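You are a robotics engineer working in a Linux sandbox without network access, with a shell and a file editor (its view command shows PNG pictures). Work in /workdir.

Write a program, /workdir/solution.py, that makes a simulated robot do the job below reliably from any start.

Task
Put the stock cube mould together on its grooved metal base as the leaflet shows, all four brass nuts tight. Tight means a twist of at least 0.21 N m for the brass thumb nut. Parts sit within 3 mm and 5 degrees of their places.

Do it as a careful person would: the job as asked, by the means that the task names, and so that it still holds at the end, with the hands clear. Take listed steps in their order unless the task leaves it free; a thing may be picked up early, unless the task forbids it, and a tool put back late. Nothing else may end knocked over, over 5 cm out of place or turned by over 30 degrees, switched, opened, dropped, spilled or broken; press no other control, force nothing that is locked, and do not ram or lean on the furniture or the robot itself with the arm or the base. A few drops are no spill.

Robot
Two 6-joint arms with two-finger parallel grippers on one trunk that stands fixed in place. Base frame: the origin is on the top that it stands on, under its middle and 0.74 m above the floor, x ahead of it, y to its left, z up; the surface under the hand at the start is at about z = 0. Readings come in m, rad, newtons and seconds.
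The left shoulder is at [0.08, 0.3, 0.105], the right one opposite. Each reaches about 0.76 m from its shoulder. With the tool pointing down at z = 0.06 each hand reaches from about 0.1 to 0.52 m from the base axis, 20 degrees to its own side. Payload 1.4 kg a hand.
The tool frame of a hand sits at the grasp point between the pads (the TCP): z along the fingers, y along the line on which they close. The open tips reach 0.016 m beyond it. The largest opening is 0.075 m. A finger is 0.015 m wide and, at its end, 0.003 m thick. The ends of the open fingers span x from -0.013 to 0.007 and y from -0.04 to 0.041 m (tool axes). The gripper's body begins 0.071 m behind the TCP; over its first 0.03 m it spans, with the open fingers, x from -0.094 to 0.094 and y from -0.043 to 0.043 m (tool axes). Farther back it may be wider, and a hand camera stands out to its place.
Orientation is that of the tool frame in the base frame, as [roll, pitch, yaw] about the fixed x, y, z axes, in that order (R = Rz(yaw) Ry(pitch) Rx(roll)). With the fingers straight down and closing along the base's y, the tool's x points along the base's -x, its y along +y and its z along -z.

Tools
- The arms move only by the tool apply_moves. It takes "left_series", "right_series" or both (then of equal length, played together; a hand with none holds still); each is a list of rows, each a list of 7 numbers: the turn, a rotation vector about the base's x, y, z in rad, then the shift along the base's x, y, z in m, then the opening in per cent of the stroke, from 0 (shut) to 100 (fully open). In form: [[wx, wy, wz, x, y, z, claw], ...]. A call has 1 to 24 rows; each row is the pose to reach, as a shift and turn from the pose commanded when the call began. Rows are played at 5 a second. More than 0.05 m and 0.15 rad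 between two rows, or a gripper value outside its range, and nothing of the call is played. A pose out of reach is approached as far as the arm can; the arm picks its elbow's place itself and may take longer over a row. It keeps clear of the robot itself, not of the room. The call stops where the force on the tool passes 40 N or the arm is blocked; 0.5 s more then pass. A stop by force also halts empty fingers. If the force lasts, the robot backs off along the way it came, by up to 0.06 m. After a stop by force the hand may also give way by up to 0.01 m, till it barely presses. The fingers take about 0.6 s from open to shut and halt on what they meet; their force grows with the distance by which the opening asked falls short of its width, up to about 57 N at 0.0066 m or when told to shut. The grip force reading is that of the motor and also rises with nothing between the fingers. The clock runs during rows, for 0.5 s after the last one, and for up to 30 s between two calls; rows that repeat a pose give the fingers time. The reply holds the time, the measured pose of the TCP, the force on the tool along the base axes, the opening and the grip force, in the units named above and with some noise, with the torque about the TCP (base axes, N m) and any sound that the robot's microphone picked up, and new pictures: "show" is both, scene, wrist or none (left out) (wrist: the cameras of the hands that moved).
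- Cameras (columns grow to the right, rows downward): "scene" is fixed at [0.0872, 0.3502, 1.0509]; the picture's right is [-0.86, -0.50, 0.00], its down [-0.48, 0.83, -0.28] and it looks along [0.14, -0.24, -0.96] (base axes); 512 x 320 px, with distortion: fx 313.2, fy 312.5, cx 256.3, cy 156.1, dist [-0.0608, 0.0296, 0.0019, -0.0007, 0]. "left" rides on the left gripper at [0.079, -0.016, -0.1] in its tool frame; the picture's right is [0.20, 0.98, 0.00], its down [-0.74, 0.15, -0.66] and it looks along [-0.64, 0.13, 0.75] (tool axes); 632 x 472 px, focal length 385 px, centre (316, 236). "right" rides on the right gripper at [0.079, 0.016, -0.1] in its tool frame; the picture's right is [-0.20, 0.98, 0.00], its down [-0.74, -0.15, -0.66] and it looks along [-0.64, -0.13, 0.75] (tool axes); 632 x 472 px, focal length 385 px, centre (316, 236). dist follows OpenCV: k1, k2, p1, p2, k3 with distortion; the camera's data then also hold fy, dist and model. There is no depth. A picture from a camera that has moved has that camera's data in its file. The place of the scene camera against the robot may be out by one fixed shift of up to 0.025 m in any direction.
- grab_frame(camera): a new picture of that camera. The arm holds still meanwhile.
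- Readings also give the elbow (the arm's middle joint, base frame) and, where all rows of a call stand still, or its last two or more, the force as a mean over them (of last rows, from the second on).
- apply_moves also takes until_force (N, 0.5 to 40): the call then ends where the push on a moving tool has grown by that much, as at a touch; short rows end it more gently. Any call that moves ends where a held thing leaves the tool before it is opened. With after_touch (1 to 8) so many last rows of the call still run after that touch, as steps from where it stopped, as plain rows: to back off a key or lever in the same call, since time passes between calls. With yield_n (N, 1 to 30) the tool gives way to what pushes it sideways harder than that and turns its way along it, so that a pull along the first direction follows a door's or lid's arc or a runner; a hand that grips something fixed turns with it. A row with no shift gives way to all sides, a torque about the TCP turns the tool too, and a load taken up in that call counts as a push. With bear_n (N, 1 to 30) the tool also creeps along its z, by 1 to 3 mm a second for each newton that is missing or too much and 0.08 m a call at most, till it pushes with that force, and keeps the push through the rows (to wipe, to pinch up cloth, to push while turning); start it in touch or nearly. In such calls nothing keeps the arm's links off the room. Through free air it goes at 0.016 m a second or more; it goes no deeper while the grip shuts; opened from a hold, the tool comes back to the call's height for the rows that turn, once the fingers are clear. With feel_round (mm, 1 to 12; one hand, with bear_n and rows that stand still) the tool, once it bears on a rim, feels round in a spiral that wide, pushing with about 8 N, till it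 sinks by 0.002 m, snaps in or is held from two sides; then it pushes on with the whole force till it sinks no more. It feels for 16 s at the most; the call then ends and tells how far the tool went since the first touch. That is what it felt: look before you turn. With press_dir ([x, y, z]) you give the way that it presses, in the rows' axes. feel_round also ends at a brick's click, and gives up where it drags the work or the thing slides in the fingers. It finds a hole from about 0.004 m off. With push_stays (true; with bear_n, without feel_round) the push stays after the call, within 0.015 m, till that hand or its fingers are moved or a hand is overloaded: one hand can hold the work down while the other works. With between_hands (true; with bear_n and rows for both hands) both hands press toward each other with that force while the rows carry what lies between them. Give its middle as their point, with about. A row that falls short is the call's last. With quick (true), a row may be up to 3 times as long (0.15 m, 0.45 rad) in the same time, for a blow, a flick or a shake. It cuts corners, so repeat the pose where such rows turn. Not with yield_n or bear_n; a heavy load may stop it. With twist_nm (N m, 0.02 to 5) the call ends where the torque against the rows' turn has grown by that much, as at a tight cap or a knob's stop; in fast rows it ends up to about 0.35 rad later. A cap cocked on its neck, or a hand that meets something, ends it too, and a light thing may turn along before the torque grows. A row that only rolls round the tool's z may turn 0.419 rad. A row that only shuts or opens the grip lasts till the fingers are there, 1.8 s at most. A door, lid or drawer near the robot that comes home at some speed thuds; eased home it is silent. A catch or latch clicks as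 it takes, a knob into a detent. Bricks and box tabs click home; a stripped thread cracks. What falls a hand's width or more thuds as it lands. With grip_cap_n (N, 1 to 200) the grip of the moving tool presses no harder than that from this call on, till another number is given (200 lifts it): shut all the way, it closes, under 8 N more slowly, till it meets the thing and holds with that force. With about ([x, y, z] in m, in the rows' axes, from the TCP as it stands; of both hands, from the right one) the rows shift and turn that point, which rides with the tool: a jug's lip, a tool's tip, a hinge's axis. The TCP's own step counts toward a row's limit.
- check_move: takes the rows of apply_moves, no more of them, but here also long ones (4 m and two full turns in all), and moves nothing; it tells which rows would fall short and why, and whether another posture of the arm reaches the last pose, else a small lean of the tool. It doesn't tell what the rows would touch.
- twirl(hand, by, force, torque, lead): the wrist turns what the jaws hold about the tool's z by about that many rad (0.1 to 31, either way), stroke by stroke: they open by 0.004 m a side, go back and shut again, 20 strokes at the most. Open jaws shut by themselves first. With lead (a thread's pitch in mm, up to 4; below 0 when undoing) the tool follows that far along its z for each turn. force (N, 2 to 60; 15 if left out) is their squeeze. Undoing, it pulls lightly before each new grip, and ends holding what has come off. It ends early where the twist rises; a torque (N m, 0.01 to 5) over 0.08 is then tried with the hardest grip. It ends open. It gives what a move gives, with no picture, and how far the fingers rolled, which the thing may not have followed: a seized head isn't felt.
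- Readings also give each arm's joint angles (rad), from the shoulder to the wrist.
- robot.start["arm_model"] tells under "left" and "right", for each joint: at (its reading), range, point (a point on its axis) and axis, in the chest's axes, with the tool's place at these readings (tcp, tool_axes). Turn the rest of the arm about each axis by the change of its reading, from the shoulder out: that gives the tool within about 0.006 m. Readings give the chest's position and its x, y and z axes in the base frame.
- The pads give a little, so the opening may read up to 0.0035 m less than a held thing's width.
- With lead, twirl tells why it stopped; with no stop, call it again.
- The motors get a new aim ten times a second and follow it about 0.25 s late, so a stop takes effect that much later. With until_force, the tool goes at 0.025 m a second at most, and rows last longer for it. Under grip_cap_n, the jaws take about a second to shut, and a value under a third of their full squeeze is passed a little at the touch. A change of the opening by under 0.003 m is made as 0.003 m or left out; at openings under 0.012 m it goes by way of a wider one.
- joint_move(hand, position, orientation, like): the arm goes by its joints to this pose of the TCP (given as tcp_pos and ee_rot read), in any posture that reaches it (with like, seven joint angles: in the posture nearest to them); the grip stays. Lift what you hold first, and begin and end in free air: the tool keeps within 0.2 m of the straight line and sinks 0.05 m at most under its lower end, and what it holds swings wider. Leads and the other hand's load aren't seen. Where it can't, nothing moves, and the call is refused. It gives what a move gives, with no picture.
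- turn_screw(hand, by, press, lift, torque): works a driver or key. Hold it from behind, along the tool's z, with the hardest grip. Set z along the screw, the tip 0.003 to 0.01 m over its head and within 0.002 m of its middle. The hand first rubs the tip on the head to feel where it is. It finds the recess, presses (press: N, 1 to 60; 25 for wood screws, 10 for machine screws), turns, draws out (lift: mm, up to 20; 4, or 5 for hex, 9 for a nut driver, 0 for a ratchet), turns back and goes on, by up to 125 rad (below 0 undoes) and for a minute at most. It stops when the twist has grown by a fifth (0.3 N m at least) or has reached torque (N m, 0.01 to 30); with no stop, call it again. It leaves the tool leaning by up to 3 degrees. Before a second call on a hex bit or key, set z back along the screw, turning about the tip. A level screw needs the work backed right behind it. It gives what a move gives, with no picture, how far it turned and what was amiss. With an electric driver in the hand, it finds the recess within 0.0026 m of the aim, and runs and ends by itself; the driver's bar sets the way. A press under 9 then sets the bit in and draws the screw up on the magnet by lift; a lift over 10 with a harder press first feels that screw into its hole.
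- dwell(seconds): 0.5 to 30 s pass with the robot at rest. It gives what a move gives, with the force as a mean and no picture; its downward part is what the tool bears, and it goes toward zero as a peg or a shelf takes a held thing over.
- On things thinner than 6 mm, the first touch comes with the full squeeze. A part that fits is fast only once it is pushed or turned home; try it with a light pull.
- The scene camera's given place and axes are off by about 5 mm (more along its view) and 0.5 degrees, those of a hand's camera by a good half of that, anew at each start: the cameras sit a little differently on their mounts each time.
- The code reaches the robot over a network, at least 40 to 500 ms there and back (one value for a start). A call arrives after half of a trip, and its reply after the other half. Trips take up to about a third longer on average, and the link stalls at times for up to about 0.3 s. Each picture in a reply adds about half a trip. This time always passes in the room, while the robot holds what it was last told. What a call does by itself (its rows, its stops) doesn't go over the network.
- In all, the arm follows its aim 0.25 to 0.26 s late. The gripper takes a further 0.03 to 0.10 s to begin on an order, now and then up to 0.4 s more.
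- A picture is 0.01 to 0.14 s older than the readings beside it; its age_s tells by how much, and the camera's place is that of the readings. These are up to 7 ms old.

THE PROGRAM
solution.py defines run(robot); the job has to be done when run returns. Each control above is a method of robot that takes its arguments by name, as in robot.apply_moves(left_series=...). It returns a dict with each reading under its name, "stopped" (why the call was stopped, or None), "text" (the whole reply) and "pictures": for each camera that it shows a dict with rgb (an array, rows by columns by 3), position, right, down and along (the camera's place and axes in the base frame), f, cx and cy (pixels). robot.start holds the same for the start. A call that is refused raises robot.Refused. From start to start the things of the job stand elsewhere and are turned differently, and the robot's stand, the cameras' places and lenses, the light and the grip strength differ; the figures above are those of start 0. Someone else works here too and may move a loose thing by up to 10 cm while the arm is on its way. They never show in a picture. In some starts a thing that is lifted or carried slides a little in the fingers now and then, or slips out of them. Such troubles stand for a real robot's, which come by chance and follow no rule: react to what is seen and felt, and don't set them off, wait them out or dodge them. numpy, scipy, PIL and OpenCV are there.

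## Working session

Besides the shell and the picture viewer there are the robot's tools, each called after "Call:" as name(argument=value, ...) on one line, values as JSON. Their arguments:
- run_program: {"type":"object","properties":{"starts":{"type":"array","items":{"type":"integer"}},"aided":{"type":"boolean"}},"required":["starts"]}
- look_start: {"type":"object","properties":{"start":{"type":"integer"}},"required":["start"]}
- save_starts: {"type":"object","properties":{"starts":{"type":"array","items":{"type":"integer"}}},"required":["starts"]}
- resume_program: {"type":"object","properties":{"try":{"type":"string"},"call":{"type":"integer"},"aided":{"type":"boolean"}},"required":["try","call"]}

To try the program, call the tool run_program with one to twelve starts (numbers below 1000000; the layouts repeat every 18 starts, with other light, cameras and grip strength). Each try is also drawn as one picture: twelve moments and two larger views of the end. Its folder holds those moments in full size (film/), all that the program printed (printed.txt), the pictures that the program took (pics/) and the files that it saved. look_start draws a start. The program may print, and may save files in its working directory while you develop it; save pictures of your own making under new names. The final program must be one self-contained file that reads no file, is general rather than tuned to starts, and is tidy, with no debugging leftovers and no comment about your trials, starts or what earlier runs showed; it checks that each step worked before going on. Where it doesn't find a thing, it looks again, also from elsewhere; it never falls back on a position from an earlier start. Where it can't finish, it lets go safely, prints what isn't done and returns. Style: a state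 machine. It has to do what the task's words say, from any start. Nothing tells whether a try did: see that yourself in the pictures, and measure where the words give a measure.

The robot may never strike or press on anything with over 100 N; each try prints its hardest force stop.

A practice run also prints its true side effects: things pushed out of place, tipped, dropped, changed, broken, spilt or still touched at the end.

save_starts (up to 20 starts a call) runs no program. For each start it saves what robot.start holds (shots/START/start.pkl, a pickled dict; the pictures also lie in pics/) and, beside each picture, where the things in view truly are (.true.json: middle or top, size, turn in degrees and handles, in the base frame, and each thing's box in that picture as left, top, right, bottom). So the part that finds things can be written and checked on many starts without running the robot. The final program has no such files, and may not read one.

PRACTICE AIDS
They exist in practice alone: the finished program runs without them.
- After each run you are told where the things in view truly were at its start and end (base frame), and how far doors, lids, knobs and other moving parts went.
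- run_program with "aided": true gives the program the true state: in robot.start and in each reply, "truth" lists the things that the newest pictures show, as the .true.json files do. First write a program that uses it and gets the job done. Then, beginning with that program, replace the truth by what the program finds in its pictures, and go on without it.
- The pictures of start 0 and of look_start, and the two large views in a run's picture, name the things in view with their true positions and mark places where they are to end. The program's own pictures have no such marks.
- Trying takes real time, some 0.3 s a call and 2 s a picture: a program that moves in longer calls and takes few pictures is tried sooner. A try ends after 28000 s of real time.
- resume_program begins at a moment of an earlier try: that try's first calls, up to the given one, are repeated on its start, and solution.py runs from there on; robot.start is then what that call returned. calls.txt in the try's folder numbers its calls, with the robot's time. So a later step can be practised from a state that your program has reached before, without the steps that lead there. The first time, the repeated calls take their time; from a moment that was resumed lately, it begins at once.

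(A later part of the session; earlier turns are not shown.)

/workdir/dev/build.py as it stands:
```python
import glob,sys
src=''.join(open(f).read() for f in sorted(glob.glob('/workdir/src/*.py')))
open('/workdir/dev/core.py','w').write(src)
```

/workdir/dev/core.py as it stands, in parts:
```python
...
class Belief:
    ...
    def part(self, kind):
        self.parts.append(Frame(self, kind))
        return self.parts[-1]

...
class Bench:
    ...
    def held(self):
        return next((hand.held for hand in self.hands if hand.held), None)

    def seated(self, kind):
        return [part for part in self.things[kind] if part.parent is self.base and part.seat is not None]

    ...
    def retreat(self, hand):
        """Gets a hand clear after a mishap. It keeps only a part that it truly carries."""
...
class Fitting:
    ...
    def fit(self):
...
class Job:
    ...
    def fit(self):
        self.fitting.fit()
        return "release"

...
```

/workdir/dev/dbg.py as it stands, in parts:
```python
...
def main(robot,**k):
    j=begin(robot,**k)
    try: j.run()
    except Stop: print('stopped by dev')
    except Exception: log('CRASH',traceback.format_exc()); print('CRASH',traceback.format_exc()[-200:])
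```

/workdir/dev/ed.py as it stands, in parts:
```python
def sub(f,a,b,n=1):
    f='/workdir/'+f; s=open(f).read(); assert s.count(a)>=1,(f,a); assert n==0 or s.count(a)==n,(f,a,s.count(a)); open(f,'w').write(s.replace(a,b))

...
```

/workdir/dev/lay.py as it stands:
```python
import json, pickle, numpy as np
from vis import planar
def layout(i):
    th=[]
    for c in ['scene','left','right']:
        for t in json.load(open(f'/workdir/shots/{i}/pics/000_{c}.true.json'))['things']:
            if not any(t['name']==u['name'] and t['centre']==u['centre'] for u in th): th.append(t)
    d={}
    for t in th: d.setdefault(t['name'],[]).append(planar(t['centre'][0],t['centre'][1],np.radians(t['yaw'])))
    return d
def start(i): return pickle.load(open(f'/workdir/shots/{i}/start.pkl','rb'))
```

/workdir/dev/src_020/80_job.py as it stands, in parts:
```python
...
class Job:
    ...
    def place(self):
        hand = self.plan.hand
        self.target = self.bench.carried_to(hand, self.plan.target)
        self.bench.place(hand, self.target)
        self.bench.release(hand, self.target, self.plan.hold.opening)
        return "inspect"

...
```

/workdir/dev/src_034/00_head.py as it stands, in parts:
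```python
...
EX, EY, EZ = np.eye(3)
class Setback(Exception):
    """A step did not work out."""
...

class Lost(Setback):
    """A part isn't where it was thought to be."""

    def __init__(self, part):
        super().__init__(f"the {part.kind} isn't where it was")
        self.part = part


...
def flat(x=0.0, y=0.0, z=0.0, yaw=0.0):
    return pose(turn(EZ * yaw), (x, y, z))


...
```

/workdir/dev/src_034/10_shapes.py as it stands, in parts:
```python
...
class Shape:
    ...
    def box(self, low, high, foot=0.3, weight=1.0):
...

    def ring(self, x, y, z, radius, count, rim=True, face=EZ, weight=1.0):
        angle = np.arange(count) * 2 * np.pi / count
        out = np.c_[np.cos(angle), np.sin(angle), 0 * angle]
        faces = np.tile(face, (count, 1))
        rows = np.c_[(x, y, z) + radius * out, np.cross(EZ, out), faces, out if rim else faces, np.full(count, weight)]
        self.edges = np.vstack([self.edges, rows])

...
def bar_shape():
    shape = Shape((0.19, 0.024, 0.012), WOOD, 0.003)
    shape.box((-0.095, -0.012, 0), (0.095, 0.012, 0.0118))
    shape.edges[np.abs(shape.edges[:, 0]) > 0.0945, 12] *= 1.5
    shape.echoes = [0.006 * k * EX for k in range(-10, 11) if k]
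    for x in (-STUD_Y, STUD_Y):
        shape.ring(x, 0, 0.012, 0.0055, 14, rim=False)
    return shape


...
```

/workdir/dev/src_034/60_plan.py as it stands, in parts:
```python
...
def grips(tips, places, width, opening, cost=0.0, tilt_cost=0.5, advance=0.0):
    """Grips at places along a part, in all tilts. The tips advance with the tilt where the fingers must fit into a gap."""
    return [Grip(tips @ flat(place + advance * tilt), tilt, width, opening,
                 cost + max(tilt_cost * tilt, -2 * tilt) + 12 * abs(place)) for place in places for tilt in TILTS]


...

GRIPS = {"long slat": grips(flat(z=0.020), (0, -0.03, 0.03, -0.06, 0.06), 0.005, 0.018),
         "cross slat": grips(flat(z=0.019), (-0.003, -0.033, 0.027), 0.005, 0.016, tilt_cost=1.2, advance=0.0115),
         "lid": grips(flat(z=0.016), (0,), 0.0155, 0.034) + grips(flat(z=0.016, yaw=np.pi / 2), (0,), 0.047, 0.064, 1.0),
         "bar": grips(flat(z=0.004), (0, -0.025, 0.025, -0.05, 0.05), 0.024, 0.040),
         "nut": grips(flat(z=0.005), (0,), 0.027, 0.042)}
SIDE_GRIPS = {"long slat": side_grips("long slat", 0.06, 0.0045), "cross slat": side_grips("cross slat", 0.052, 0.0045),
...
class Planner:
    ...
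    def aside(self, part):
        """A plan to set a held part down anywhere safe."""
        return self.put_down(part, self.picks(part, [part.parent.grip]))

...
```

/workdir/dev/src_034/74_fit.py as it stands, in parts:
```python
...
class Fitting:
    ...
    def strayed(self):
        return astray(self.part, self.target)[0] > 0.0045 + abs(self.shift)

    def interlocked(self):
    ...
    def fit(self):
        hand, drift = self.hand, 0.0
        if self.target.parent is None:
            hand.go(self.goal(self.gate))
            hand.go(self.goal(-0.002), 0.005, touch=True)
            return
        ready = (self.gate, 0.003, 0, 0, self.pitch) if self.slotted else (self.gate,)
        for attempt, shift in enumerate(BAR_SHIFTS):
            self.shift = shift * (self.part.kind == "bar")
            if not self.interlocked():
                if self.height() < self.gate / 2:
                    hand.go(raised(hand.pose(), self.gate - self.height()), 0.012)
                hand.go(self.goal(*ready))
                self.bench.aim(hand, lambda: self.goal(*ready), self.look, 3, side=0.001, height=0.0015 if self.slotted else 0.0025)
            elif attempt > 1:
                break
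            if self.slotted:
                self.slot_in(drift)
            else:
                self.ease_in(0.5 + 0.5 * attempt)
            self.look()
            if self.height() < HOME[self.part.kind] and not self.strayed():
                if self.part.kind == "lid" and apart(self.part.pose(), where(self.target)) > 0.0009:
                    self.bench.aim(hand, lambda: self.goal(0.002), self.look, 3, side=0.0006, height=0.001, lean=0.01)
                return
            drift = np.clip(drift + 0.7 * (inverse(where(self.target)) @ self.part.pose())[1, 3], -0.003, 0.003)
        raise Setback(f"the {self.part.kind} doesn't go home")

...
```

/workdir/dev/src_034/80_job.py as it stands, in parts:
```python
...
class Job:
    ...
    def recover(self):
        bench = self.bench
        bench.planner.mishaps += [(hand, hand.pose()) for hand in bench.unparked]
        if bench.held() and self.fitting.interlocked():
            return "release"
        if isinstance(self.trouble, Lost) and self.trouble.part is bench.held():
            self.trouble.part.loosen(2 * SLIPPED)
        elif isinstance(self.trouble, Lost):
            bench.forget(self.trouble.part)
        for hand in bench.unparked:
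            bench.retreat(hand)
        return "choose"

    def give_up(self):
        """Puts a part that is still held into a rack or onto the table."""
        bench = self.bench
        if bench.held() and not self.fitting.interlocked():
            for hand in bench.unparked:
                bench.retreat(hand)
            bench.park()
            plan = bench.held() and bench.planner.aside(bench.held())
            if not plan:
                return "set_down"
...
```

```bash
cd /workdir; for d in runs/02[5-9]* runs/03*; do n=$(grep -c "go home" $d/printed.txt 2>/dev/null); [ "$n" != "0" ] && echo $d $(grep "go home" $d/printed.txt | sort | uniq -c | tr '\n' ';') "::" $(tail -1 $d/printed.txt | cut -c1-60); done; cat runs/02[7-9]*/printed.txt runs/03*/printed.txt | sed 's/[0-9.-]\+/N/g' | cut -c1-90 | sort | uniq -c | sort -rn | head -40
```

```text
runs/025_start108 1 fit: the lid doesn't go home; :: Not done: 1 x lid not in place, 2 x bar not in place, 4 x nu
runs/025_start110 1 fit: the cross slat doesn't go home; 3 fit: the lid doesn't go home; :: stopped by dev
runs/025_start112 1 fit: the lid doesn't go home; :: Not done: 1 x lid not in place, 2 x bar not in place, 4 x nu
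runs/025_start114 1 fit: the cross slat doesn't go home; 2 fit: the lid doesn't go home; :: stopped by dev
runs/025_start122 1 fit: the cross slat doesn't go home; 3 fit: the lid doesn't go home; :: stopped by dev
runs/026_start186 2 fit: the cross slat doesn't go home; :: The mould is together and its four nuts are tight.
runs/026_start187 1 fit: the cross slat doesn't go home; :: The mould is together and its four nuts are tight.
runs/026_start190 1 fit: the cross slat doesn't go home; :: The mould is together and its four nuts are tight.
runs/026_start197 4 fit: the bar doesn't go home; :: The mould is together and its four nuts are tight.
runs/027_start187 1 fit: the cross slat doesn't go home; :: The mould is together and its four nuts are tight.
runs/027_start190 1 fit: the cross slat doesn't go home; :: The mould is together and its four nuts are tight.
runs/029_start313 1 fit: the cross slat doesn't go home; :: The mould is together and its four nuts are tight.
runs/031_start316 3 fit: the bar doesn't go home; :: The mould is together and its four nuts are tight.
runs/032_start365 6 fit: the long slat doesn't go home; :: Not done: 3 x long slat not in place, 6 x cross slat not in
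runs/032_start370 4 fit: the bar doesn't go home; :: The mould is together and its four nuts are tight.
runs/033_start365 1 fit: the long slat doesn't go home; :: stopped by dev
runs/034_start411 6 fit: the bar doesn't go home; :: The mould is together and its four nuts are tight.
     53 The mould is together and its four nuts are tightN
     13 fit: the bar doesn't go home
     13 consider: no way was found to bring a nut to its place
     11 pick: left arm: row N (row N: the arm would meet the robot's body; short by N m and N rad)
      8 screw: right arm: stopped in row N (right hand): the held thing left the tool; the command
      7 fit: the long slat doesn't go home
      7 carry: right arm: stopped in row N (right hand): the held thing left the tool; the command
      6 pick: the fingers didn't close on the long slat as they should
      4 inspect: the cross slat isn't where it was
      4 carry: left arm: stopped in row N (left hand): the held thing left the tool; the commanded
      3 pick: left arm: row N (row N: the arm would meet the other arm; short by N m and N rad)
      3 fit: the cross slat doesn't go home
      2 search: a nut is still missing
      2 screw: the left arm has met something
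      2 right N every row is in reach
      2 pick: the nut isn't where it was
      2 pick: the lid isn't where it was
      2 pick: right arm: row N (row N: the arm would meet the robot's body; short by N m and N rad
      2 Not done: N x nut not in place, N x nut not tight
      1 stopped by dev
      1 screw: left arm: stopped in row N (left hand): the held thing left the tool; the commanded
      1 pick: the right arm has met something
      1 pick: the nut has been moved
      1 pick: the fingers didn't close on the nut as they should
      1 pick: the bar has been moved
      1 left N left hand would fall short: row N, N, N, N, N, N, N, N, N, N, N, N, N, N, N (row N:
      1 left N left hand would fall short: row N, N, N, N (row N: the arm would meet the robot's b
      1 inspect: the nut isn't where it was
      1 inspect: the long slat isn't where it was
      1 inspect: the lid isn't where it was
      1 fit: the base isn't where it was
      1 fit: left arm: stopped in row N (left hand): the held thing left the tool; the commanded p
      1 clear: left arm: row N (row N: the arm would meet the robot's body; short by N m and N rad
      1 Not done: N x long slat not in place, N x cross slat not in place, N x lid not in place, N
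```

```bash
cd /workdir; python3 - <<'E'
import sys; sys.path.insert(0,'dev')
from ed import *
sub('src/00_head.py','''class Lost(Setback):''','''class Misfit(Setback):
    """A held part doesn't go into its place."""


class Lost(Setback):''')
sub('src/74_fit.py','''raise Setback(f"the {self.part.kind} doesn't go home")''','''raise Misfit(f"the {self.part.kind} doesn't go home")''')
sub('src/74_fit.py','''[0] > 0.0045 + abs(self.shift)
''','''[0] > (0.012 if self.part.kind == "bar" else 0.0045)
''')
sub('src/10_shapes.py','''    def ring(self, x, y, z, radius, count, rim=True, face=EZ, weight=1.0):
        angle = np.arange(count) * 2 * np.pi / count
        out = np.c_[np.cos(angle), np.sin(angle), 0 * angle]
        faces = np.tile(face, (count, 1))
''','''    def ring(self, x, y, z, radius, count, rim=True, face=EZ, funnel=0.0, weight=1.0):
        angle = np.arange(count) * 2 * np.pi / count
        out = np.c_[np.cos(angle), np.sin(angle), 0 * angle]
        faces = np.cos(funnel) * face - np.sin(funnel) * out
''')
sub('src/10_shapes.py','''    shape.box((-0.095, -0.012, 0), (0.095, 0.012, 0.0118))
''','''    shape.box((-0.0949, -0.0119, 0), (0.0949, 0.0119, 0.0118))
    shape.solids[0, 1, 2] = under_chamfer = 0.0108
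''')
sub('src/10_shapes.py','''        shape.ring(x, 0, 0.012, 0.0055, 14, rim=False)
''','''        shape.ring(x, 0, 0.012, 0.0062, 14, rim=False, weight=0.5)
        shape.ring(x, 0, under_chamfer, 0.005, 14, rim=False, funnel=np.pi / 4)
''')
sub('src/60_plan.py','''         "bar": grips(flat(z=0.004), (0, -0.025, 0.025, -0.05, 0.05), 0.024, 0.040),
''','''         "bar": grips(flat(-0.03, 0, 0.004), (0, -0.02, 0.03, 0.055, 0.08), 0.024, 0.040),
''')
sub('src/60_plan.py','''GRIPS = {"long slat": grips(flat(z=0.020)''','''# A bar is best held short of its middle, where the camera sees the hole at its near end.
GRIPS = {"long slat": grips(flat(z=0.020)''')
sub('src/80_job.py','''            bench.retreat(hand)
        return "choose"

    def give_up(self):''','''            bench.retreat(hand)
        return "regrip" if isinstance(self.trouble, Misfit) and not self.kind.endswith("slat") else "choose"

    def regrip(self):
        """Sets down a part that wouldn't go in, to be taken anew: it may have shifted in the fingers unseen."""
        bench = self.bench
        if not (plan := bench.held() and bench.planner.aside(bench.held())):
            return "choose"
        self.plan, self.fitting = plan, Fitting(bench, plan)
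        return "carry"

    def give_up(self):''')
E
python3 dev/build.py; grep -n "solids" src/*.py | grep -v "^src/10"; cat src/50_table.py | sed -n 55,116p; grep -n "def \|^[A-Z]" dev/dbg.py | head -70
```

```text
src/30_belief.py:128:            low, high = part.shape.solids[:, 0].min(0), part.shape.solids[:, 1].max(0)
src/50_table.py:106:                solids = part.shape.solids
src/50_table.py:107:                near = ((local > solids[:, 0].min(0) - 0.025) & (local < solids[:, 1].max(0) + 0.025)).all(1)
src/55_hunt.py:34:        low, high = shape.solids[0]
src/55_hunt.py:60:                 for part in self.belief.known() for solid in part.shape.solids]
        merits.append(cover - (outer[..., 1] / 3 + 0.15 * (1 - outer[..., 0])) / (0.85 * outer[..., 0] + 0.15))
    merit, best = np.max(merits, 0), np.argmax(merits, 0)
    cells, found = cells[rows, columns], []
    while merit.max() > 0.4 and len(found) < LOOKS[kind][0] + 2:
        at = np.unravel_index(merit.argmax(), merit.shape)
        place = flat(*cells[at], 0, yaws[best[at]])
        found.append((float(merit[at]), place))
        local = np.abs((cells - cells[at]) @ place[:2, :2])
        merit[(local < np.array(SHAPES[kind].size[:2]) / 2 + 0.012).all(2)] = 0
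    return found


def cells_of(points):
    return tuple(np.clip(((points[:, :2] - CORNER) / CELL).round().astype(int), 0, np.array(CELLS.shape[:2]) - 1).T)


def disc(radius):
    return cv2.getStructuringElement(cv2.MORPH_ELLIPSE, (2 * int(radius / CELL) + 1,) * 2)


class Room:
    """What is in the way: the parts, the robot's own posts, and whatever didn't look like bare table."""

    def __init__(self, belief, hands):
        self.belief = belief
        self.feet = [hand.chain.foot[:2] for hand in hands]
        self.bare = np.zeros(CELLS.shape[:2], np.uint8)
        self.covered, self.heights = self.bare.copy(), np.zeros(CELLS.shape[:2])

    def chart(self, views):
        """Maps the table from pictures and their eyes. Unknown things, such as the leaflet, count as steep hills."""
        for part in filter(Frame.on_table, self.belief.parts):
            local = np.abs((CELLS - part.pose()[:2, 3]) @ part.pose()[:2, :2])
            self.covered |= (local < np.array(part.shape.size[:2]) / 2).all(2)
        for picture, eye in views:
            self.bare |= cv2.morphologyEx(np.uint8(overhead(picture, eye, 0.0)[..., TABLE] > 0.5), cv2.MORPH_OPEN, disc(0.008))
        self.bare = cv2.morphologyEx(self.bare | self.covered, cv2.MORPH_CLOSE, disc(0.008))
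        level = self.bare | cv2.dilate(self.covered, disc(0.02))
        for foot in self.feet:
            level |= np.linalg.norm(CELLS - foot, axis=2) < 0.2
        self.heights = np.minimum(2 * CELL * cv2.distanceTransform(1 - level, cv2.DIST_L2, 3), 0.3)

    def clearance(self, points, ignore=()):
        """The least distance from some points to anything but the table and the parts to ignore."""
        heights = self.heights[cells_of(points)]
        from_mast = np.hypot(points[:, 0] + 0.45 * np.maximum(points[:, 2] - 0.1, 0), points[:, 1])
        gaps = [0.05, np.where(heights > 0.015, (points[:, 2] - heights) / 2, 1).min(), from_mast.min() - 0.055]
        gaps += [np.maximum(np.linalg.norm(points[:, :2] - foot, axis=1) - 0.055, points[:, 2] - 0.08).min() for foot in self.feet]
        for part in self.belief.known():
            if part not in ignore:
                local = apply(inverse(part.pose()), points)
                solids = part.shape.solids
                near = ((local > solids[:, 0].min(0) - 0.025) & (local < solids[:, 1].max(0) + 0.025)).all(1)
                if near.any():
                    gaps.append(part.shape.gap(local[near]).min())
        return min(gaps)

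    def vacant(self, part, T):
        """Whether a part could lie at T with some room round it."""
        outline = apply(T, part.shape.outline())
        around = np.vstack([outline + shift for shift in 0.012 * np.array([EX, -EX, EY, -EY])])
        return self.bare[cells_of(around)].all() and self.clearance(outline, [part]) > 0.02
8:def log(*a):
10:def name(p): return f'{p.kind}#{p.belief.parts.index(p)}' if p in p.belief.parts else 'fingers'
11:def truth(part,reply):
21:def read(s,reply): _read(s,reply); s.reply=reply; s.grip_force=reply[s.side+'_grasp_force']
22:Hand.read=read
24:def learn(s,picture,camera,parts):
26:Belief.learn=learn
28:def observe(s,picture,camera,parts,need,*a,**k):
41:Belief.observe=observe
42:def wrapm(cls,n,after):
44:    def g(s,*a,**k):
51:def traced(s,r,t,poses,**k):
59:G.last_local={}
62:def recount(s,p,h,rack):
64:Bench.recount=recount
66:def sight(s,hand,*a,**k):
72:Bench.sight=sight
73:def checkpoint(j):
83:def describe(part,T):
85:def hunt(s,views,part,place):
87:    def merit_of(h,T): G.merit=mo(h,T); return G.merit
88:    def settle_on(options,attempt,least=0.0):
89:        def a(o):
108:Bench.hunt=hunt
111:LIMIT=9000
112:def stated(n):
114:    def g(s):
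123:def begin(robot,resume=None,stop=None,ov=True):
133:def main(robot,**k):
```

```bash
cd /workdir; sed -n 109,150p dev/dbg.py; sed -n 28,42p src/55_hunt.py; ls dev/p?.py dev/lay.py; head -30 dev/pl.py
```

```text
wrapm(Bench,'forget',lambda s,r,t,part:log('FORGET',name(part),mm(s.last_seen[part][:3,3])))
class Stop(Exception): pass
LIMIT=9000
def stated(n):
    f=getattr(Job,n)
    def g(s):
        log('STATE',n,f'{time.time()-G.t0:.0f}s')
        if n not in('recover','progress','choose'): checkpoint(s)
        if n in('recover','give_up'): log('LAST',[h.reply['text'][-300:] for h in s.bench.hands if h in s.bench.unparked])
        if G.stop and G.stop(s) or time.time()-G.t0>LIMIT: raise Stop()
        try: return f(s)
        except (Setback,s.robot.Refused) as e: log('SETBACK',e); raise
    setattr(Job,n,g)
for n in [n for n,f in vars(Job).items() if callable(f) and f.__code__.co_argcount==1 and n not in('run','at_hand')]: stated(n)
def begin(robot,resume=None,stop=None,ov=True):
    for d in ('ov','ck'): os.makedirs(d,exist_ok=True)
    G.f=open('dbg.txt','w'); G.stop=stop; G.ov=ov; r=Rec(robot)
    if resume:
        j=pickle.load(open(resume,'rb')); G.off=int(os.path.basename(resume)[:4])
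        for o in [j,j.bench,*j.bench.hands]: o.robot=r
        for h in j.bench.hands: h.reply=robot.start
        for p in j.bench.belief.parts: p.shape=SHAPES[p.kind]
    else: j=Job(r)
    G.job=j; return j
def main(robot,**k):
    j=begin(robot,**k)
    try: j.run()
    except Stop: print('stopped by dev')
    except Exception: log('CRASH',traceback.format_exc()); print('CRASH',traceback.format_exc()[-200:])
        belief = self.belief = room.belief
        self.shape, self.shots = shape, []
        self.open_ground = 1 - cv2.dilate(np.uint8(room.heights > 0.03), disc(0.03))
        self.middle = EZ * shape.size[2] / 2
        self.rows = shape.edges[np.linspace(0, len(shape.edges) - 1, 70).astype(int)]
        self.rows[:, :3] -= self.middle
        low, high = shape.solids[0]
        self.spots = belief.random.uniform(0.9 * low + 0.1 * high, 0.1 * low + 0.9 * high, (12, 3)) - self.middle

    def add(self, picture, camera, parts):
        """Adds a picture that shows these known parts."""
        explained = np.zeros_like(picture.free)
        if parts:
            fit = Fit(self.belief, picture, camera, parts, np.zeros(STATES))
            points, directions = fit.placed(np.array(fit.seen))
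dev/lay.py
dev/pb.py
dev/pd.py
dev/pf.py
dev/pg.py
dev/ph.py
dev/pl.py
dev/pq.py
dev/pr.py
import sys; sys.path.insert(0,'/workdir/dev')
from rp import *
import time
from lay import layout,start
Hand.barred=(lambda s,path,since=0:min(map(s.leeway,path[since:]))<0.0) if hasattr(Hand,"exits") else lambda s,T:s.leeway(s.solve(T)[0])<0.008
class R:
    class Refused(Exception): pass
for i in range(18):
    r=R(); r.start=start(i); j=Job(r); b=j.bench; d=layout(i); b.room.bare[:]=1
    for k,n in (('base','mould base'),('lid','mould lid'),('bar','clamp bar'),('nut','brass thumb nut')):
        for p,T in zip(b.things[k],d.get(n,[])): p.put(None,flat(*T[:2,3],0,yaw_of(T)),lying(.001,.01))
    for n in ('long','cross'):
        Ts=d[n+' slat']; b.things[n+' rack'][0].put(None,flat(*np.mean([t[:2,3] for t in Ts],0),0,yaw_of(Ts[0])),lying(.001,.01))
    out=[]; t=time.time()
    for _ in range(24):
        try: st=j.choose(); st=j.consider() if st=="consider" else st
        except Setback as e: out.append(str(e)); break
        if st!='pick': break
        p=j.plan; out.append(f"{p.part.kind[:2]}{p.hand.side[0].upper()}{p.grip.tilt*10:.0f}/{p.cost:.1f}"+('' if abs(p.grip.tips[0,3])<.01 else '@%d'%(p.grip.tips[0,3]*100))+('' if p.target.seat else '>'))
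        if p.target.parent: lodge(p.part,p.target.parent,p.target.local)
        else: p.part.put(None,p.target.local,lying(.001,.01))
    print(i,f'{time.time()-t:.0f}s',' '.join(out))
```

```bash
cd /workdir/dev; OMP_NUM_THREADS=1 timeout 570 python3 pl.py | sed 's/ lo[LR][^ ]*//g; s/ cr[LR][^ ]*//g'
```

```text
0 4s liR5/0.6 baL4/1.6@-5 baR4/2.0@2
1 4s liR3/0.5 baR1/0.7@-3 baL2/1.0@-3
2 4s liR3/0.6 baR1/0.7@-3 baR5/1.9@-3
3 5s liR2/0.4 baL0/0.6@-3 baR0/0.6@-3
4 5s liR0/0.3 baR0/0.5@-3 baR1/0.8@-3
5 4s liL4/0.6 baL0/0.6@-3 baL0/0.6@-3
6 4s liR0/0.3 baR0/0.6@-3 baR0/0.6@-3
7 5s liR0/0.3 baR0/0.5@-3 baL6/2.5@-5
8 5s liR2/0.5 baR0/0.7@-3 baL0/0.9@-3
9 4s liR0/0.4 baR1/0.6@-3 baR4/3.3@5
10 4s liR0/0.3 baR0/0.5@-3 baR1/1.2@-3
11 4s liR6/0.7 baL2/0.8@-3 baR3/0.9@-3
12 4s liR2/0.4 baR0/0.6@-3 baR3/0.9@-3
13 5s liR0/0.3 baR0/0.6@-3 baL0/0.7@-3
14 4s liL5/0.7 baL0/0.5@-3 baL0/0.6@-3
15 4s liR5/0.7 baL2/0.9@-3 baR2/0.8@-3
16 5s liR0/0.4 baR0/0.6@-3 baR1/0.7@-3
17 5s liR2/0.5 baR1/0.9@-3 baL1/1.0@-3
```

```bash
cd /workdir; python3 dev/build.py; cat > solution.py <<'F'
import sys; sys.path.insert(0,'/workdir/dev')
import dbg, core
def run(robot):
    key=int(robot.start['pictures']['scene']['rgb'].sum())%3
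    todo={'nut',['lid','bar','bar'][key]}; fit=core.Fitting.fit
    def forced(s):
        fit_now=s.part.kind not in todo or not s.target.seat or s.part.kind=='bar' and not s.bench.seated('bar')
        if fit_now: return fit(s)
        todo.remove(s.part.kind); raise core.Misfit('forced '+s.part.kind)
    core.Fitting.fit=forced
    dbg.main(robot,resume=None,stop=lambda j:j.state=='choose' and len(j.bench.seated('nut'))>=1)
F
cd dev; OMP_NUM_THREADS=1 timeout 500 python3 smoke.py 0 2>&1 | tail -3; python3 unused.py
```

```text
The mould is together and its four nuts are tight.
626 calls 20 checks
never read ['_']
attrs never read []
long lines []
```

Call:
run_program(starts=[411,316,370,197,414,415,417,423,426,428], aided=true)

```text
start 411: the program ran to its end; ended at 3454 s after 1138 calls; force stops 0; side effects: none; picture: runs/035_start411/film.png
truly, at the start (base frame, m): mould base middle [0.368, 0.11, 0.039], turned -90.0 degrees; long slat middle [0.231, 0.359, 0.025], turned -74.0 degrees; long slat middle [0.26, 0.367, 0.025], turned -74.0 degrees; long slat middle [0.288, 0.376, 0.025], turned -74.0 degrees; long slat middle [0.317, 0.384, 0.025], turned -74.0 degrees; cross slat middle [0.46, 0.457, 0.021], turned 13.0 degrees; cross slat middle [0.467, 0.426, 0.021], turned 13.0 degrees; cross slat middle [0.474, 0.395, 0.021], turned 13.0 degrees; cross slat middle [0.481, 0.364, 0.021], turned 13.0 degrees; cross slat middle [0.488, 0.333, 0.021], turned 13.0 degrees; cross slat middle [0.495, 0.302, 0.021], turned 13.0 degrees; mould lid middle [0.461, -0.136, 0.018], turned 90.0 degrees; clamp bar middle [0.349, -0.125, 0.006], turned -92.0 degrees; clamp bar middle [0.302, -0.15, 0.006], turned -90.0 degrees;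 brass thumb nut middle [0.508, 0.089, 0.008], turned 10.0 degrees; brass thumb nut middle [0.243, -0.235, 0.008], turned -139.0 degrees
truly, at the end (base frame, m): mould base middle [0.368, 0.11, 0.039], turned -90.0 degrees; cross slat middle [0.367, 0.035, 0.034], turned 0.0 degrees; mould lid middle [0.368, 0.108, 0.059], turned 90.0 degrees; clamp bar middle [0.368, 0.17, 0.06], turned 0.0 degrees; clamp bar middle [0.369, 0.049, 0.06], turned 0.0 degrees; brass thumb nut middle [0.508, 0.089, 0.008], turned 10.0 degrees; brass thumb nut middle [0.243, -0.235, 0.008], turned -139.0 degrees; brass thumb nut middle [0.173, 0.005, 0.008], turned -64.0 degrees; brass thumb nut middle [0.288, 0.05, 0.081], turned -109.0 degrees; handle post middle [0.193, -0.59, 0.056], turned -90.0 degrees; thumb knob middle [0.133, -0.59, 0.023], turned -90.0 degrees; peg board middle [0.163, -0.59, 0.015], turned -90.0 degrees; sesame oil cruet middle [0.123, -0.672, 0.044], turned -90.0 degrees; pepper shaker middle [0.196, -0.672, 0.038], turned -90.0 degrees; salt shaker middle [0.123, -0.745, 0.038], turned -90.0 degrees; rice vinegar cruet middle [0.196, -0.745, 0.044], turned -90.0 degrees
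pick: the lid isn't where it was
search: a lid is still missing
pick: the lid isn't where it was
pick: the lid has been moved
pick: the lid has been moved
pick: the lid isn't where it was
pick: the lid has been moved
fit: forced bar
carry: right arm: stopped in row 7 (right hand): the held thing left the tool; the commanded pose is now the measured one
fit: forced nut
stopped by dev

start 316: the program ran to its end; ended at 1029 s after 597 calls; force stops 0; side effects: none; picture: runs/035_start316/film.png
truly, at the start (base frame, m): mould base middle [0.381, -0.094, 0.039], turned -103.0 degrees; long slat middle [0.22, 0.188, 0.025], turned -92.0 degrees; long slat middle [0.25, 0.187, 0.025], turned -92.0 degrees; long slat middle [0.28, 0.186, 0.025], turned -92.0 degrees; long slat middle [0.31, 0.186, 0.025], turned -92.0 degrees; cross slat middle [0.534, 0.257, 0.021], turned -26.0 degrees; cross slat middle [0.52, 0.229, 0.021], turned -26.0 degrees; cross slat middle [0.506, 0.2, 0.021], turned -26.0 degrees; cross slat middle [0.492, 0.171, 0.021], turned -26.0 degrees; cross slat middle [0.478, 0.143, 0.021], turned -26.0 degrees; cross slat middle [0.464, 0.114, 0.021], turned -26.0 degrees; mould lid middle [0.46, -0.367, 0.018], turned -88.0 degrees; clamp bar middle [0.352, -0.336, 0.006], turned -91.0 degrees; clamp bar middle [0.125, -0.471, 0.006], turned -116.0 degrees; brass thumb nut middle [0.337, -0.509, 0.008], turned -134.0 degrees; brass thumb nut middle [0.23, -0.129, 0.008], turned 83.0 degrees
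truly, at the end (base frame, m): mould base middle [0.381, -0.094, 0.039], turned -103.0 degrees; cross slat middle [0.391, -0.05, 0.034], turned -13.0 degrees; cross slat middle [0.384, -0.079, 0.034], turned -13.0 degrees; cross slat middle [0.377, -0.108, 0.034], turned -13.0 degrees; cross slat middle [0.37, -0.137, 0.034], turned -13.0 degrees; mould lid middle [0.38, -0.094, 0.059], turned 77.0 degrees; clamp bar middle [0.367, -0.152, 0.06], turned 167.0 degrees; clamp bar middle [0.394, -0.035, 0.06], turned 167.0 degrees; brass thumb nut middle [0.337, -0.509, 0.008], turned -134.0 degrees; brass thumb nut middle [0.23, -0.129, 0.008], turned 83.0 degrees; brass thumb nut middle [0.289, -0.134, 0.081], turned -130.0 degrees; brass thumb nut middle [0.215, -0.252, 0.008], turned -150.0 degrees; slat holder middle [0.264, 0.187, 0.008], turned -92.0 degrees; leaflet middle [0.646, -0.19, 0.133], turned -89.0 degrees; slat holder middle [0.499, 0.188, 0.008], turned -26.0 degrees
fit: forced bar
fit: forced nut
stopped by dev

start 370: the program ran to its end; ended at 864 s after 577 calls; force stops 0; side effects: none; picture: runs/035_start370/film.png
truly, at the start (base frame, m): mould base middle [0.381, -0.094, 0.039], turned -103.0 degrees; long slat middle [0.22, 0.188, 0.025], turned -92.0 degrees; long slat middle [0.25, 0.187, 0.025], turned -92.0 degrees; long slat middle [0.28, 0.186, 0.025], turned -92.0 degrees; long slat middle [0.31, 0.186, 0.025], turned -92.0 degrees; cross slat middle [0.534, 0.257, 0.021], turned -26.0 degrees; cross slat middle [0.52, 0.229, 0.021], turned -26.0 degrees; cross slat middle [0.506, 0.2, 0.021], turned -26.0 degrees; cross slat middle [0.492, 0.171, 0.021], turned -26.0 degrees; cross slat middle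 [0.478, 0.143, 0.021], turned -26.0 degrees; cross slat middle [0.464, 0.114, 0.021], turned -26.0 degrees; mould lid middle [0.46, -0.367, 0.018], turned -88.0 degrees; clamp bar middle [0.352, -0.336, 0.006], turned -91.0 degrees; clamp bar middle [0.125, -0.471, 0.006], turned -116.0 degrees; brass thumb nut middle [0.337, -0.509, 0.008], turned -134.0 degrees; brass thumb nut middle [0.23, -0.129, 0.008], turned 83.0 degrees
truly, at the end (base frame, m): mould base middle [0.381, -0.094, 0.039], turned -103.0 degrees; cross slat middle [0.391, -0.049, 0.034], turned -13.0 degrees; mould lid middle [0.38, -0.093, 0.059], turned 77.0 degrees; clamp bar middle [0.367, -0.152, 0.06], turned -13.0 degrees; clamp bar middle [0.395, -0.036, 0.06], turned 167.0 degrees; brass thumb nut middle [0.337, -0.509, 0.008], turned -134.0 degrees; brass thumb nut middle [0.23, -0.129, 0.008], turned 83.0 degrees; brass thumb nut middle [0.289, -0.134, 0.081], turned -156.0 degrees; brass thumb nut middle [0.215, -0.252, 0.008], turned -150.0 degrees; slat holder middle [0.264, 0.187, 0.008], turned -92.0 degrees; leaflet middle [0.646, -0.19, 0.133], turned -89.0 degrees; slat holder middle [0.499, 0.187, 0.008], turned -26.0 degrees
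fit: forced bar
fit: forced nut
stopped by dev

start 197: the program ran to its end; ended at 1039 s after 578 calls; force stops 0; side effects: none; picture: runs/035_start197/film.png
truly, at the start (base frame, m): mould base middle [0.399, -0.004, 0.039], turned -91.0 degrees; long slat middle [0.191, 0.238, 0.025], turned -87.0 degrees; long slat middle [0.221, 0.239, 0.025], turned -87.0 degrees; long slat middle [0.251, 0.241, 0.025], turned -87.0 degrees; long slat middle [0.281, 0.242, 0.025], turned -87.0 degrees; cross slat middle [0.462, 0.353, 0.021], turned -3.0 degrees; cross slat middle [0.46, 0.322, 0.021], turned -3.0 degrees; cross slat middle [0.459, 0.29, 0.021], turned -3.0 degrees; cross slat middle [0.457, 0.258, 0.021], turned -3.0 degrees; cross slat middle [0.455, 0.226, 0.021], turned -3.0 degrees; cross slat middle [0.454, 0.194, 0.021], turned -3.0 degrees; mould lid middle [0.44, -0.262, 0.018], turned -86.0 degrees; clamp bar middle [0.201, -0.369, 0.006], turned -125.0 degrees; clamp bar middle [0.272, 0.023, 0.006], turned -89.0 degrees; brass thumb nut middle [0.177, 0.05, 0.008], turned 85.0 degrees; brass thumb nut middle [0.164, -0.075, 0.008], turned 24.0 degrees
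truly, at the end (base frame, m): mould base middle [0.399, -0.004, 0.039], turned -91.0 degrees; long slat middle [0.354, -0.003, 0.03], turned -91.0 degrees; cross slat middle [0.4, 0.042, 0.034], turned -1.0 degrees; cross slat middle [0.398, -0.078, 0.034], turned -1.0 degrees; cross slat middle [0.399, -0.048, 0.034], turned -1.0 degrees; cross slat middle [0.401, 0.071, 0.034], turned -1.0 degrees; mould lid middle [0.4, -0.003, 0.059], turned -90.0 degrees; clamp bar middle [0.398, -0.064, 0.06], turned -1.0 degrees; clamp bar middle [0.4, 0.056, 0.06], turned 179.0 degrees; brass thumb nut middle [0.199, 0.036, 0.008], turned 139.0 degrees; brass thumb nut middle [0.164, -0.075, 0.008], turned 24.0 degrees; brass thumb nut middle [0.219, -0.158, 0.008], turned -171.0 degrees; brass thumb nut middle [0.318, -0.062, 0.081], turned -21.0 degrees; leaflet middle [0.638, -0.081, 0.133], turned -91.0 degrees; slat holder middle [0.234, 0.24, 0.008], turned -87.0 degrees; slat holder middle [0.457, 0.274, 0.008], turned -3.0 degrees
fit: forced lid
pick: the bar isn't where it was
fit: forced nut
stopped by dev

start 414: the program ran to its end; ended at 1162 s after 700 calls; force stops 0; side effects: none; picture: runs/035_start414/film.png
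truly, at the start (base frame, m): mould base middle [0.371, 0.114, 0.039], turned -95.0 degrees; long slat middle [0.19, 0.41, 0.025], turned -126.0 degrees; long slat middle [0.214, 0.392, 0.025], turned -126.0 degrees; long slat middle [0.238, 0.375, 0.025], turned -126.0 degrees; long slat middle [0.263, 0.357, 0.025], turned -126.0 degrees; cross slat middle [0.451, 0.484, 0.021], turned 2.0 degrees; cross slat middle [0.452, 0.452, 0.021], turned 2.0 degrees; cross slat middle [0.454, 0.421, 0.021], turned 2.0 degrees; cross slat middle [0.455, 0.389, 0.021], turned 2.0 degrees; cross slat middle [0.456, 0.357, 0.021], turned 2.0 degrees; cross slat middle [0.457, 0.325, 0.021], turned 2.0 degrees; mould lid middle [0.409, -0.16, 0.018], turned -89.0 degrees; clamp bar middle [0.272, -0.346, 0.006], turned -10.0 degrees; clamp bar middle [0.157, -0.202, 0.006], turned -84.0 degrees; brass thumb nut middle [0.508, 0.071, 0.008], turned -82.0 degrees; brass thumb nut middle [0.281, -0.148, 0.008], turned -86.0 degrees
truly, at the end (base frame, m): mould base middle [0.371, 0.114, 0.039], turned -95.0 degrees; long slat middle [0.326, 0.118, 0.03], turned 85.0 degrees; long slat middle [0.356, 0.115, 0.03], turned 85.0 degrees; long slat middle [0.386, 0.113, 0.03], turned 85.0 degrees; long slat middle [0.416, 0.11, 0.03], turned 85.0 degrees; cross slat middle [0.377, 0.189, 0.034], turned -5.0 degrees; cross slat middle [0.374, 0.159, 0.034], turned -5.0 degrees; cross slat middle [0.369, 0.099, 0.034], turned -5.0 degrees; cross slat middle [0.366, 0.069, 0.034], turned -5.0 degrees; cross slat middle [0.364, 0.039, 0.034], turned -5.0 degrees; mould lid middle [0.369, 0.114, 0.059], turned -95.0 degrees; clamp bar middle [0.376, 0.174, 0.06], turned -5.0 degrees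; clamp bar middle [0.365, 0.055, 0.06], turned -5.0 degrees; brass thumb nut middle [0.281, -0.148, 0.008], turned -86.0 degrees; brass thumb nut middle [0.265, -0.032, 0.008], turned -139.0 degrees; brass thumb nut middle [0.286, 0.061, 0.081], turned 164.0 degrees
fit: the bar doesn't go home
fit: forced bar
fit: forced nut
stopped by dev

start 415: the program ran to its end; ended at 981 s after 548 calls; force stops 0; side effects: none; picture: runs/035_start415/film.png
truly, at the start (base frame, m): mould base middle [0.273, 0.11, 0.039], turned -80.0 degrees; long slat middle [0.253, 0.41, 0.025], turned -97.0 degrees; long slat middle [0.283, 0.406, 0.025], turned -97.0 degrees; long slat middle [0.313, 0.402, 0.025], turned -97.0 degrees; long slat middle [0.343, 0.398, 0.025], turned -97.0 degrees; cross slat middle [0.495, 0.466, 0.021], turned -10.0 degrees; cross slat middle [0.49, 0.434, 0.021], turned -10.0 degrees; cross slat middle [0.484, 0.403, 0.021], turned -10.0 degrees; cross slat middle [0.478, 0.372, 0.021], turned -10.0 degrees; cross slat middle [0.472, 0.341, 0.021], turned -10.0 degrees; cross slat middle [0.466, 0.309, 0.021], turned -10.0 degrees; mould lid middle [0.448, -0.138, 0.018], turned -88.0 degrees; clamp bar middle [0.303, -0.173, 0.006], turned -68.0 degrees; clamp bar middle [0.2, -0.197, 0.006], turned 87.0 degrees; brass thumb nut middle [0.428, 0.1, 0.008], turned 48.0 degrees; brass thumb nut middle [0.494, 0.019, 0.008], turned -141.0 degrees
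truly, at the end (base frame, m): mould base middle [0.273, 0.11, 0.039], turned -80.0 degrees; cross slat middle [0.265, 0.155, 0.034], turned 10.0 degrees; cross slat middle [0.271, 0.125, 0.034], turned 10.0 degrees; cross slat middle [0.276, 0.096, 0.034], turned 10.0 degrees; cross slat middle [0.287, 0.037, 0.034], turned 10.0 degrees; mould lid middle [0.273, 0.111, 0.059], turned -79.0 degrees; clamp bar middle [0.284, 0.051, 0.06], turned -169.0 degrees; clamp bar middle [0.263, 0.17, 0.06], turned -170.0 degrees; brass thumb nut middle [0.205, 0.037, 0.081], turned 15.0 degrees; brass thumb nut middle [0.494, 0.019, 0.008], turned -141.0 degrees; brass thumb nut middle [0.151, -0.16, 0.008], turned -172.0 degrees; brass thumb nut middle [0.505, -0.284, 0.008], turned 36.0 degrees; handle post middle [0.193, -0.59, 0.056], turned -90.0 degrees; thumb knob middle [0.133, -0.59, 0.023], turned -90.0 degrees; peg board middle [0.163, -0.59, 0.015], turned -90.0 degrees; sesame oil cruet middle [0.123, -0.672, 0.044], turned -90.0 degrees
fit: forced lid
fit: forced nut
stopped by dev

start 417: the program ran to its end; ended at 1116 s after 604 calls; force stops 0; side effects: none; picture: runs/035_start417/film.png
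truly, at the start (base frame, m): mould base middle [0.374, 0.001, 0.039], turned 97.0 degrees; long slat middle [0.216, 0.298, 0.025], turned -105.0 degrees; long slat middle [0.245, 0.291, 0.025], turned -105.0 degrees; long slat middle [0.274, 0.283, 0.025], turned -105.0 degrees; long slat middle [0.303, 0.275, 0.025], turned -105.0 degrees; cross slat middle [0.429, 0.376, 0.021], turned 24.0 degrees; cross slat middle [0.442, 0.346, 0.021], turned 24.0 degrees; cross slat middle [0.455, 0.317, 0.021], turned 24.0 degrees; cross slat middle [0.468, 0.288, 0.021], turned 24.0 degrees; cross slat middle [0.48, 0.259, 0.021], turned 24.0 degrees; cross slat middle [0.493, 0.23, 0.021], turned 24.0 degrees; mould lid middle [0.44, -0.253, 0.018], turned -88.0 degrees; clamp bar middle [0.177, 0.07, 0.006], turned -130.0 degrees; clamp bar middle [0.305, -0.466, 0.006], turned 58.0 degrees; brass thumb nut middle [0.028, -0.128, 0.008], turned 74.0 degrees; brass thumb nut middle [0.215, -0.159, 0.008], turned -175.0 degrees
truly, at the end (base frame, m): mould base middle [0.374, 0.001, 0.039], turned 97.0 degrees; mould lid middle [0.374, 0.0, 0.059], turned -83.0 degrees; clamp bar middle [0.367, 0.061, 0.06], turned 7.0 degrees; clamp bar middle [0.38, -0.058, 0.06], turned 7.0 degrees; brass thumb nut middle [0.028, -0.128, 0.008], turned 74.0 degrees; brass thumb nut middle [0.215, -0.159, 0.008], turned -175.0 degrees; brass thumb nut middle [0.175, -0.229, 0.008], turned -100.0 degrees; brass thumb nut middle [0.287, 0.051, 0.081], turned -50.0 degrees; handle post middle [0.193, -0.69, 0.056], turned -90.0 degrees; thumb knob middle [0.133, -0.69, 0.023], turned -90.0 degrees; slat holder middle [0.258, 0.287, 0.008], turned -105.0 degrees; peg board middle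 [0.163, -0.69, 0.015], turned -90.0 degrees; sesame oil cruet middle [0.123, -0.772, 0.044], turned -90.0 degrees; pepper shaker middle [0.196, -0.772, 0.038], turned -90.0 degrees; slat holder middle [0.46, 0.302, 0.008], turned 24.0 degrees; salt shaker middle [0.123, -0.845, 0.038], turned -90.0 degrees
fit: forced bar
fit: forced nut
stopped by dev

start 423: the program ran to its end; ended at 806 s after 511 calls; force stops 0; side effects: none; picture: runs/035_start423/film.png
truly, at the start (base frame, m): mould base middle [0.253, 0.079, 0.039], turned 178.0 degrees; long slat middle [0.299, 0.403, 0.025], turned -107.0 degrees; long slat middle [0.328, 0.395, 0.025], turned -107.0 degrees; long slat middle [0.357, 0.386, 0.025], turned -107.0 degrees; long slat middle [0.385, 0.377, 0.025], turned -107.0 degrees; cross slat middle [0.518, 0.441, 0.021], turned 10.0 degrees; cross slat middle [0.523, 0.41, 0.021], turned 10.0 degrees; cross slat middle [0.528, 0.378, 0.021], turned 10.0 degrees; cross slat middle [0.534, 0.347, 0.021], turned 10.0 degrees; cross slat middle [0.539, 0.315, 0.021], turned 10.0 degrees; cross slat middle [0.544, 0.284, 0.021], turned 10.0 degrees; mould lid middle [0.451, -0.141, 0.018], turned -89.0 degrees; clamp bar middle [0.34, -0.134, 0.006], turned -87.0 degrees; clamp bar middle [0.223, -0.345, 0.006], turned 8.0 degrees; brass thumb nut middle [0.42, 0.009, 0.008], turned -2.0 degrees; brass thumb nut middle [0.234, -0.088, 0.008], turned 134.0 degrees
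truly, at the end (base frame, m): mould base middle [0.253, 0.079, 0.039], turned 178.0 degrees; cross slat middle [0.268, 0.079, 0.034], turned -92.0 degrees; cross slat middle [0.208, 0.08, 0.034], turned -92.0 degrees; cross slat middle [0.238, 0.08, 0.034], turned -92.0 degrees; cross slat middle [0.298, 0.078, 0.034], turned -92.0 degrees; mould lid middle [0.254, 0.078, 0.059], turned 178.0 degrees; clamp bar middle [0.193, 0.081, 0.06], turned -92.0 degrees; clamp bar middle [0.313, 0.078, 0.06], turned -91.0 degrees; brass thumb nut middle [0.42, 0.009, 0.008], turned -2.0 degrees; brass thumb nut middle [0.234, -0.088, 0.008], turned 134.0 degrees; brass thumb nut middle [0.191, 0.0, 0.081], turned -138.0 degrees; brass thumb nut middle [0.082, -0.086, 0.008], turned 31.0 degrees; slat holder middle [0.34, 0.391, 0.008], turned -106.0 degrees; leaflet middle [0.638, -0.056, 0.133], turned -88.0 degrees
fit: forced bar
fit: forced nut
stopped by dev

start 426: the program ran to its end; ended at 1137 s after 624 calls; force stops 0; side effects: none; picture: runs/035_start426/film.png
truly, at the start (base frame, m): mould base middle [0.388, -0.01, 0.039], turned 88.0 degrees; long slat middle [0.19, 0.301, 0.025], turned -120.0 degrees; long slat middle [0.216, 0.286, 0.025], turned -120.0 degrees; long slat middle [0.242, 0.271, 0.025], turned -120.0 degrees; long slat middle [0.268, 0.256, 0.025], turned -120.0 degrees; cross slat middle [0.443, 0.343, 0.021], turned -1.0 degrees; cross slat middle [0.442, 0.312, 0.021], turned -1.0 degrees; cross slat middle [0.442, 0.28, 0.021], turned -1.0 degrees; cross slat middle [0.441, 0.248, 0.021], turned -1.0 degrees; cross slat middle [0.44, 0.216, 0.021], turned -1.0 degrees; cross slat middle [0.439,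 0.184, 0.021], turned -1.0 degrees; mould lid middle [0.453, -0.235, 0.018], turned -90.0 degrees; clamp bar middle [0.319, -0.23, 0.006], turned -63.0 degrees; clamp bar middle [0.309, -0.385, 0.006], turned 13.0 degrees; brass thumb nut middle [0.225, -0.098, 0.008], turned -10.0 degrees; brass thumb nut middle [0.087, -0.129, 0.008], turned -176.0 degrees
truly, at the end (base frame, m): mould base middle [0.388, -0.01, 0.039], turned 88.0 degrees; mould lid middle [0.387, -0.01, 0.059], turned -92.0 degrees; clamp bar middle [0.385, -0.071, 0.06], turned -2.0 degrees; clamp bar middle [0.391, 0.05, 0.06], turned 178.0 degrees; brass thumb nut middle [0.201, -0.058, 0.008], turned -156.0 degrees; brass thumb nut middle [0.087, -0.129, 0.008], turned -176.0 degrees; brass thumb nut middle [0.31, 0.053, 0.081], turned 80.0 degrees; handle post middle [0.193, -0.69, 0.056], turned -90.0 degrees; thumb knob middle [0.133, -0.69, 0.023], turned -90.0 degrees; slat holder middle [0.228, 0.279, 0.008], turned -120.0 degrees; slat holder middle [0.44, 0.264, 0.008], turned -1.0 degrees; peg board middle [0.163, -0.69, 0.015], turned -90.0 degrees; sesame oil cruet middle [0.123, -0.772, 0.044], turned -90.0 degrees; leaflet middle [0.638, 0.012, 0.133], turned -91.0 degrees; pepper shaker middle [0.196, -0.772, 0.038], turned -90.0 degrees; salt shaker middle [0.123, -0.845, 0.038], turned -90.0 degrees
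fit: forced bar
fit: forced nut
stopped by dev

start 428: the program ran to its end; ended at 818 s after 504 calls; force stops 0; side effects: none; picture: runs/035_start428/film.png
truly, at the start (base frame, m): mould base middle [0.302, 0.179, 0.039], turned 10.0 degrees; long slat middle [0.213, 0.473, 0.025], turned -103.0 degrees; long slat middle [0.242, 0.466, 0.025], turned -103.0 degrees; long slat middle [0.271, 0.459, 0.025], turned -103.0 degrees; long slat middle [0.3, 0.452, 0.025], turned -103.0 degrees; cross slat middle [0.451, 0.506, 0.021], turned 0.0 degrees; cross slat middle [0.452, 0.474, 0.021], turned 0.0 degrees; cross slat middle [0.452, 0.442, 0.021], turned 0.0 degrees; cross slat middle [0.452, 0.41, 0.021], turned 0.0 degrees; cross slat middle [0.452, 0.378, 0.021], turned 0.0 degrees; cross slat middle [0.452, 0.347, 0.021], turned 0.0 degrees; mould lid middle [0.403, -0.104, 0.018], turned -95.0 degrees; clamp bar middle [0.291, -0.058, 0.006], turned -85.0 degrees; clamp bar middle [0.203, -0.053, 0.006], turned -90.0 degrees; brass thumb nut middle [0.14, 0.145, 0.008], turned -6.0 degrees; brass thumb nut middle [0.116, 0.025, 0.008], turned -105.0 degrees
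truly, at the end (base frame, m): mould base middle [0.302, 0.179, 0.039], turned 10.0 degrees; cross slat middle [0.346, 0.188, 0.034], turned -80.0 degrees; cross slat middle [0.316, 0.183, 0.034], turned -80.0 degrees; cross slat middle [0.286, 0.177, 0.034], turned -80.0 degrees; cross slat middle [0.257, 0.172, 0.034], turned -80.0 degrees; mould lid middle [0.303, 0.18, 0.059], turned 10.0 degrees; clamp bar middle [0.242, 0.169, 0.06], turned -80.0 degrees; clamp bar middle [0.362, 0.19, 0.06], turned -80.0 degrees; brass thumb nut middle [0.346, 0.269, 0.081], turned 24.0 degrees; brass thumb nut middle [0.116, 0.025, 0.008], turned -105.0 degrees; brass thumb nut middle [0.087, -0.079, 0.008], turned 176.0 degrees; brass thumb nut middle [0.13, -0.179, 0.008], turned 137.0 degrees; handle post middle [0.143, -0.54, 0.056], turned -90.0 degrees; thumb knob middle [0.083, -0.54, 0.023], turned -90.0 degrees; peg board middle [0.113, -0.54, 0.015], turned -90.0 degrees; sesame oil cruet middle [0.073, -0.622, 0.044], turned -90.0 degrees
fit: forced lid
pick: the bar isn't where it was
fit: forced nut
stopped by dev
```

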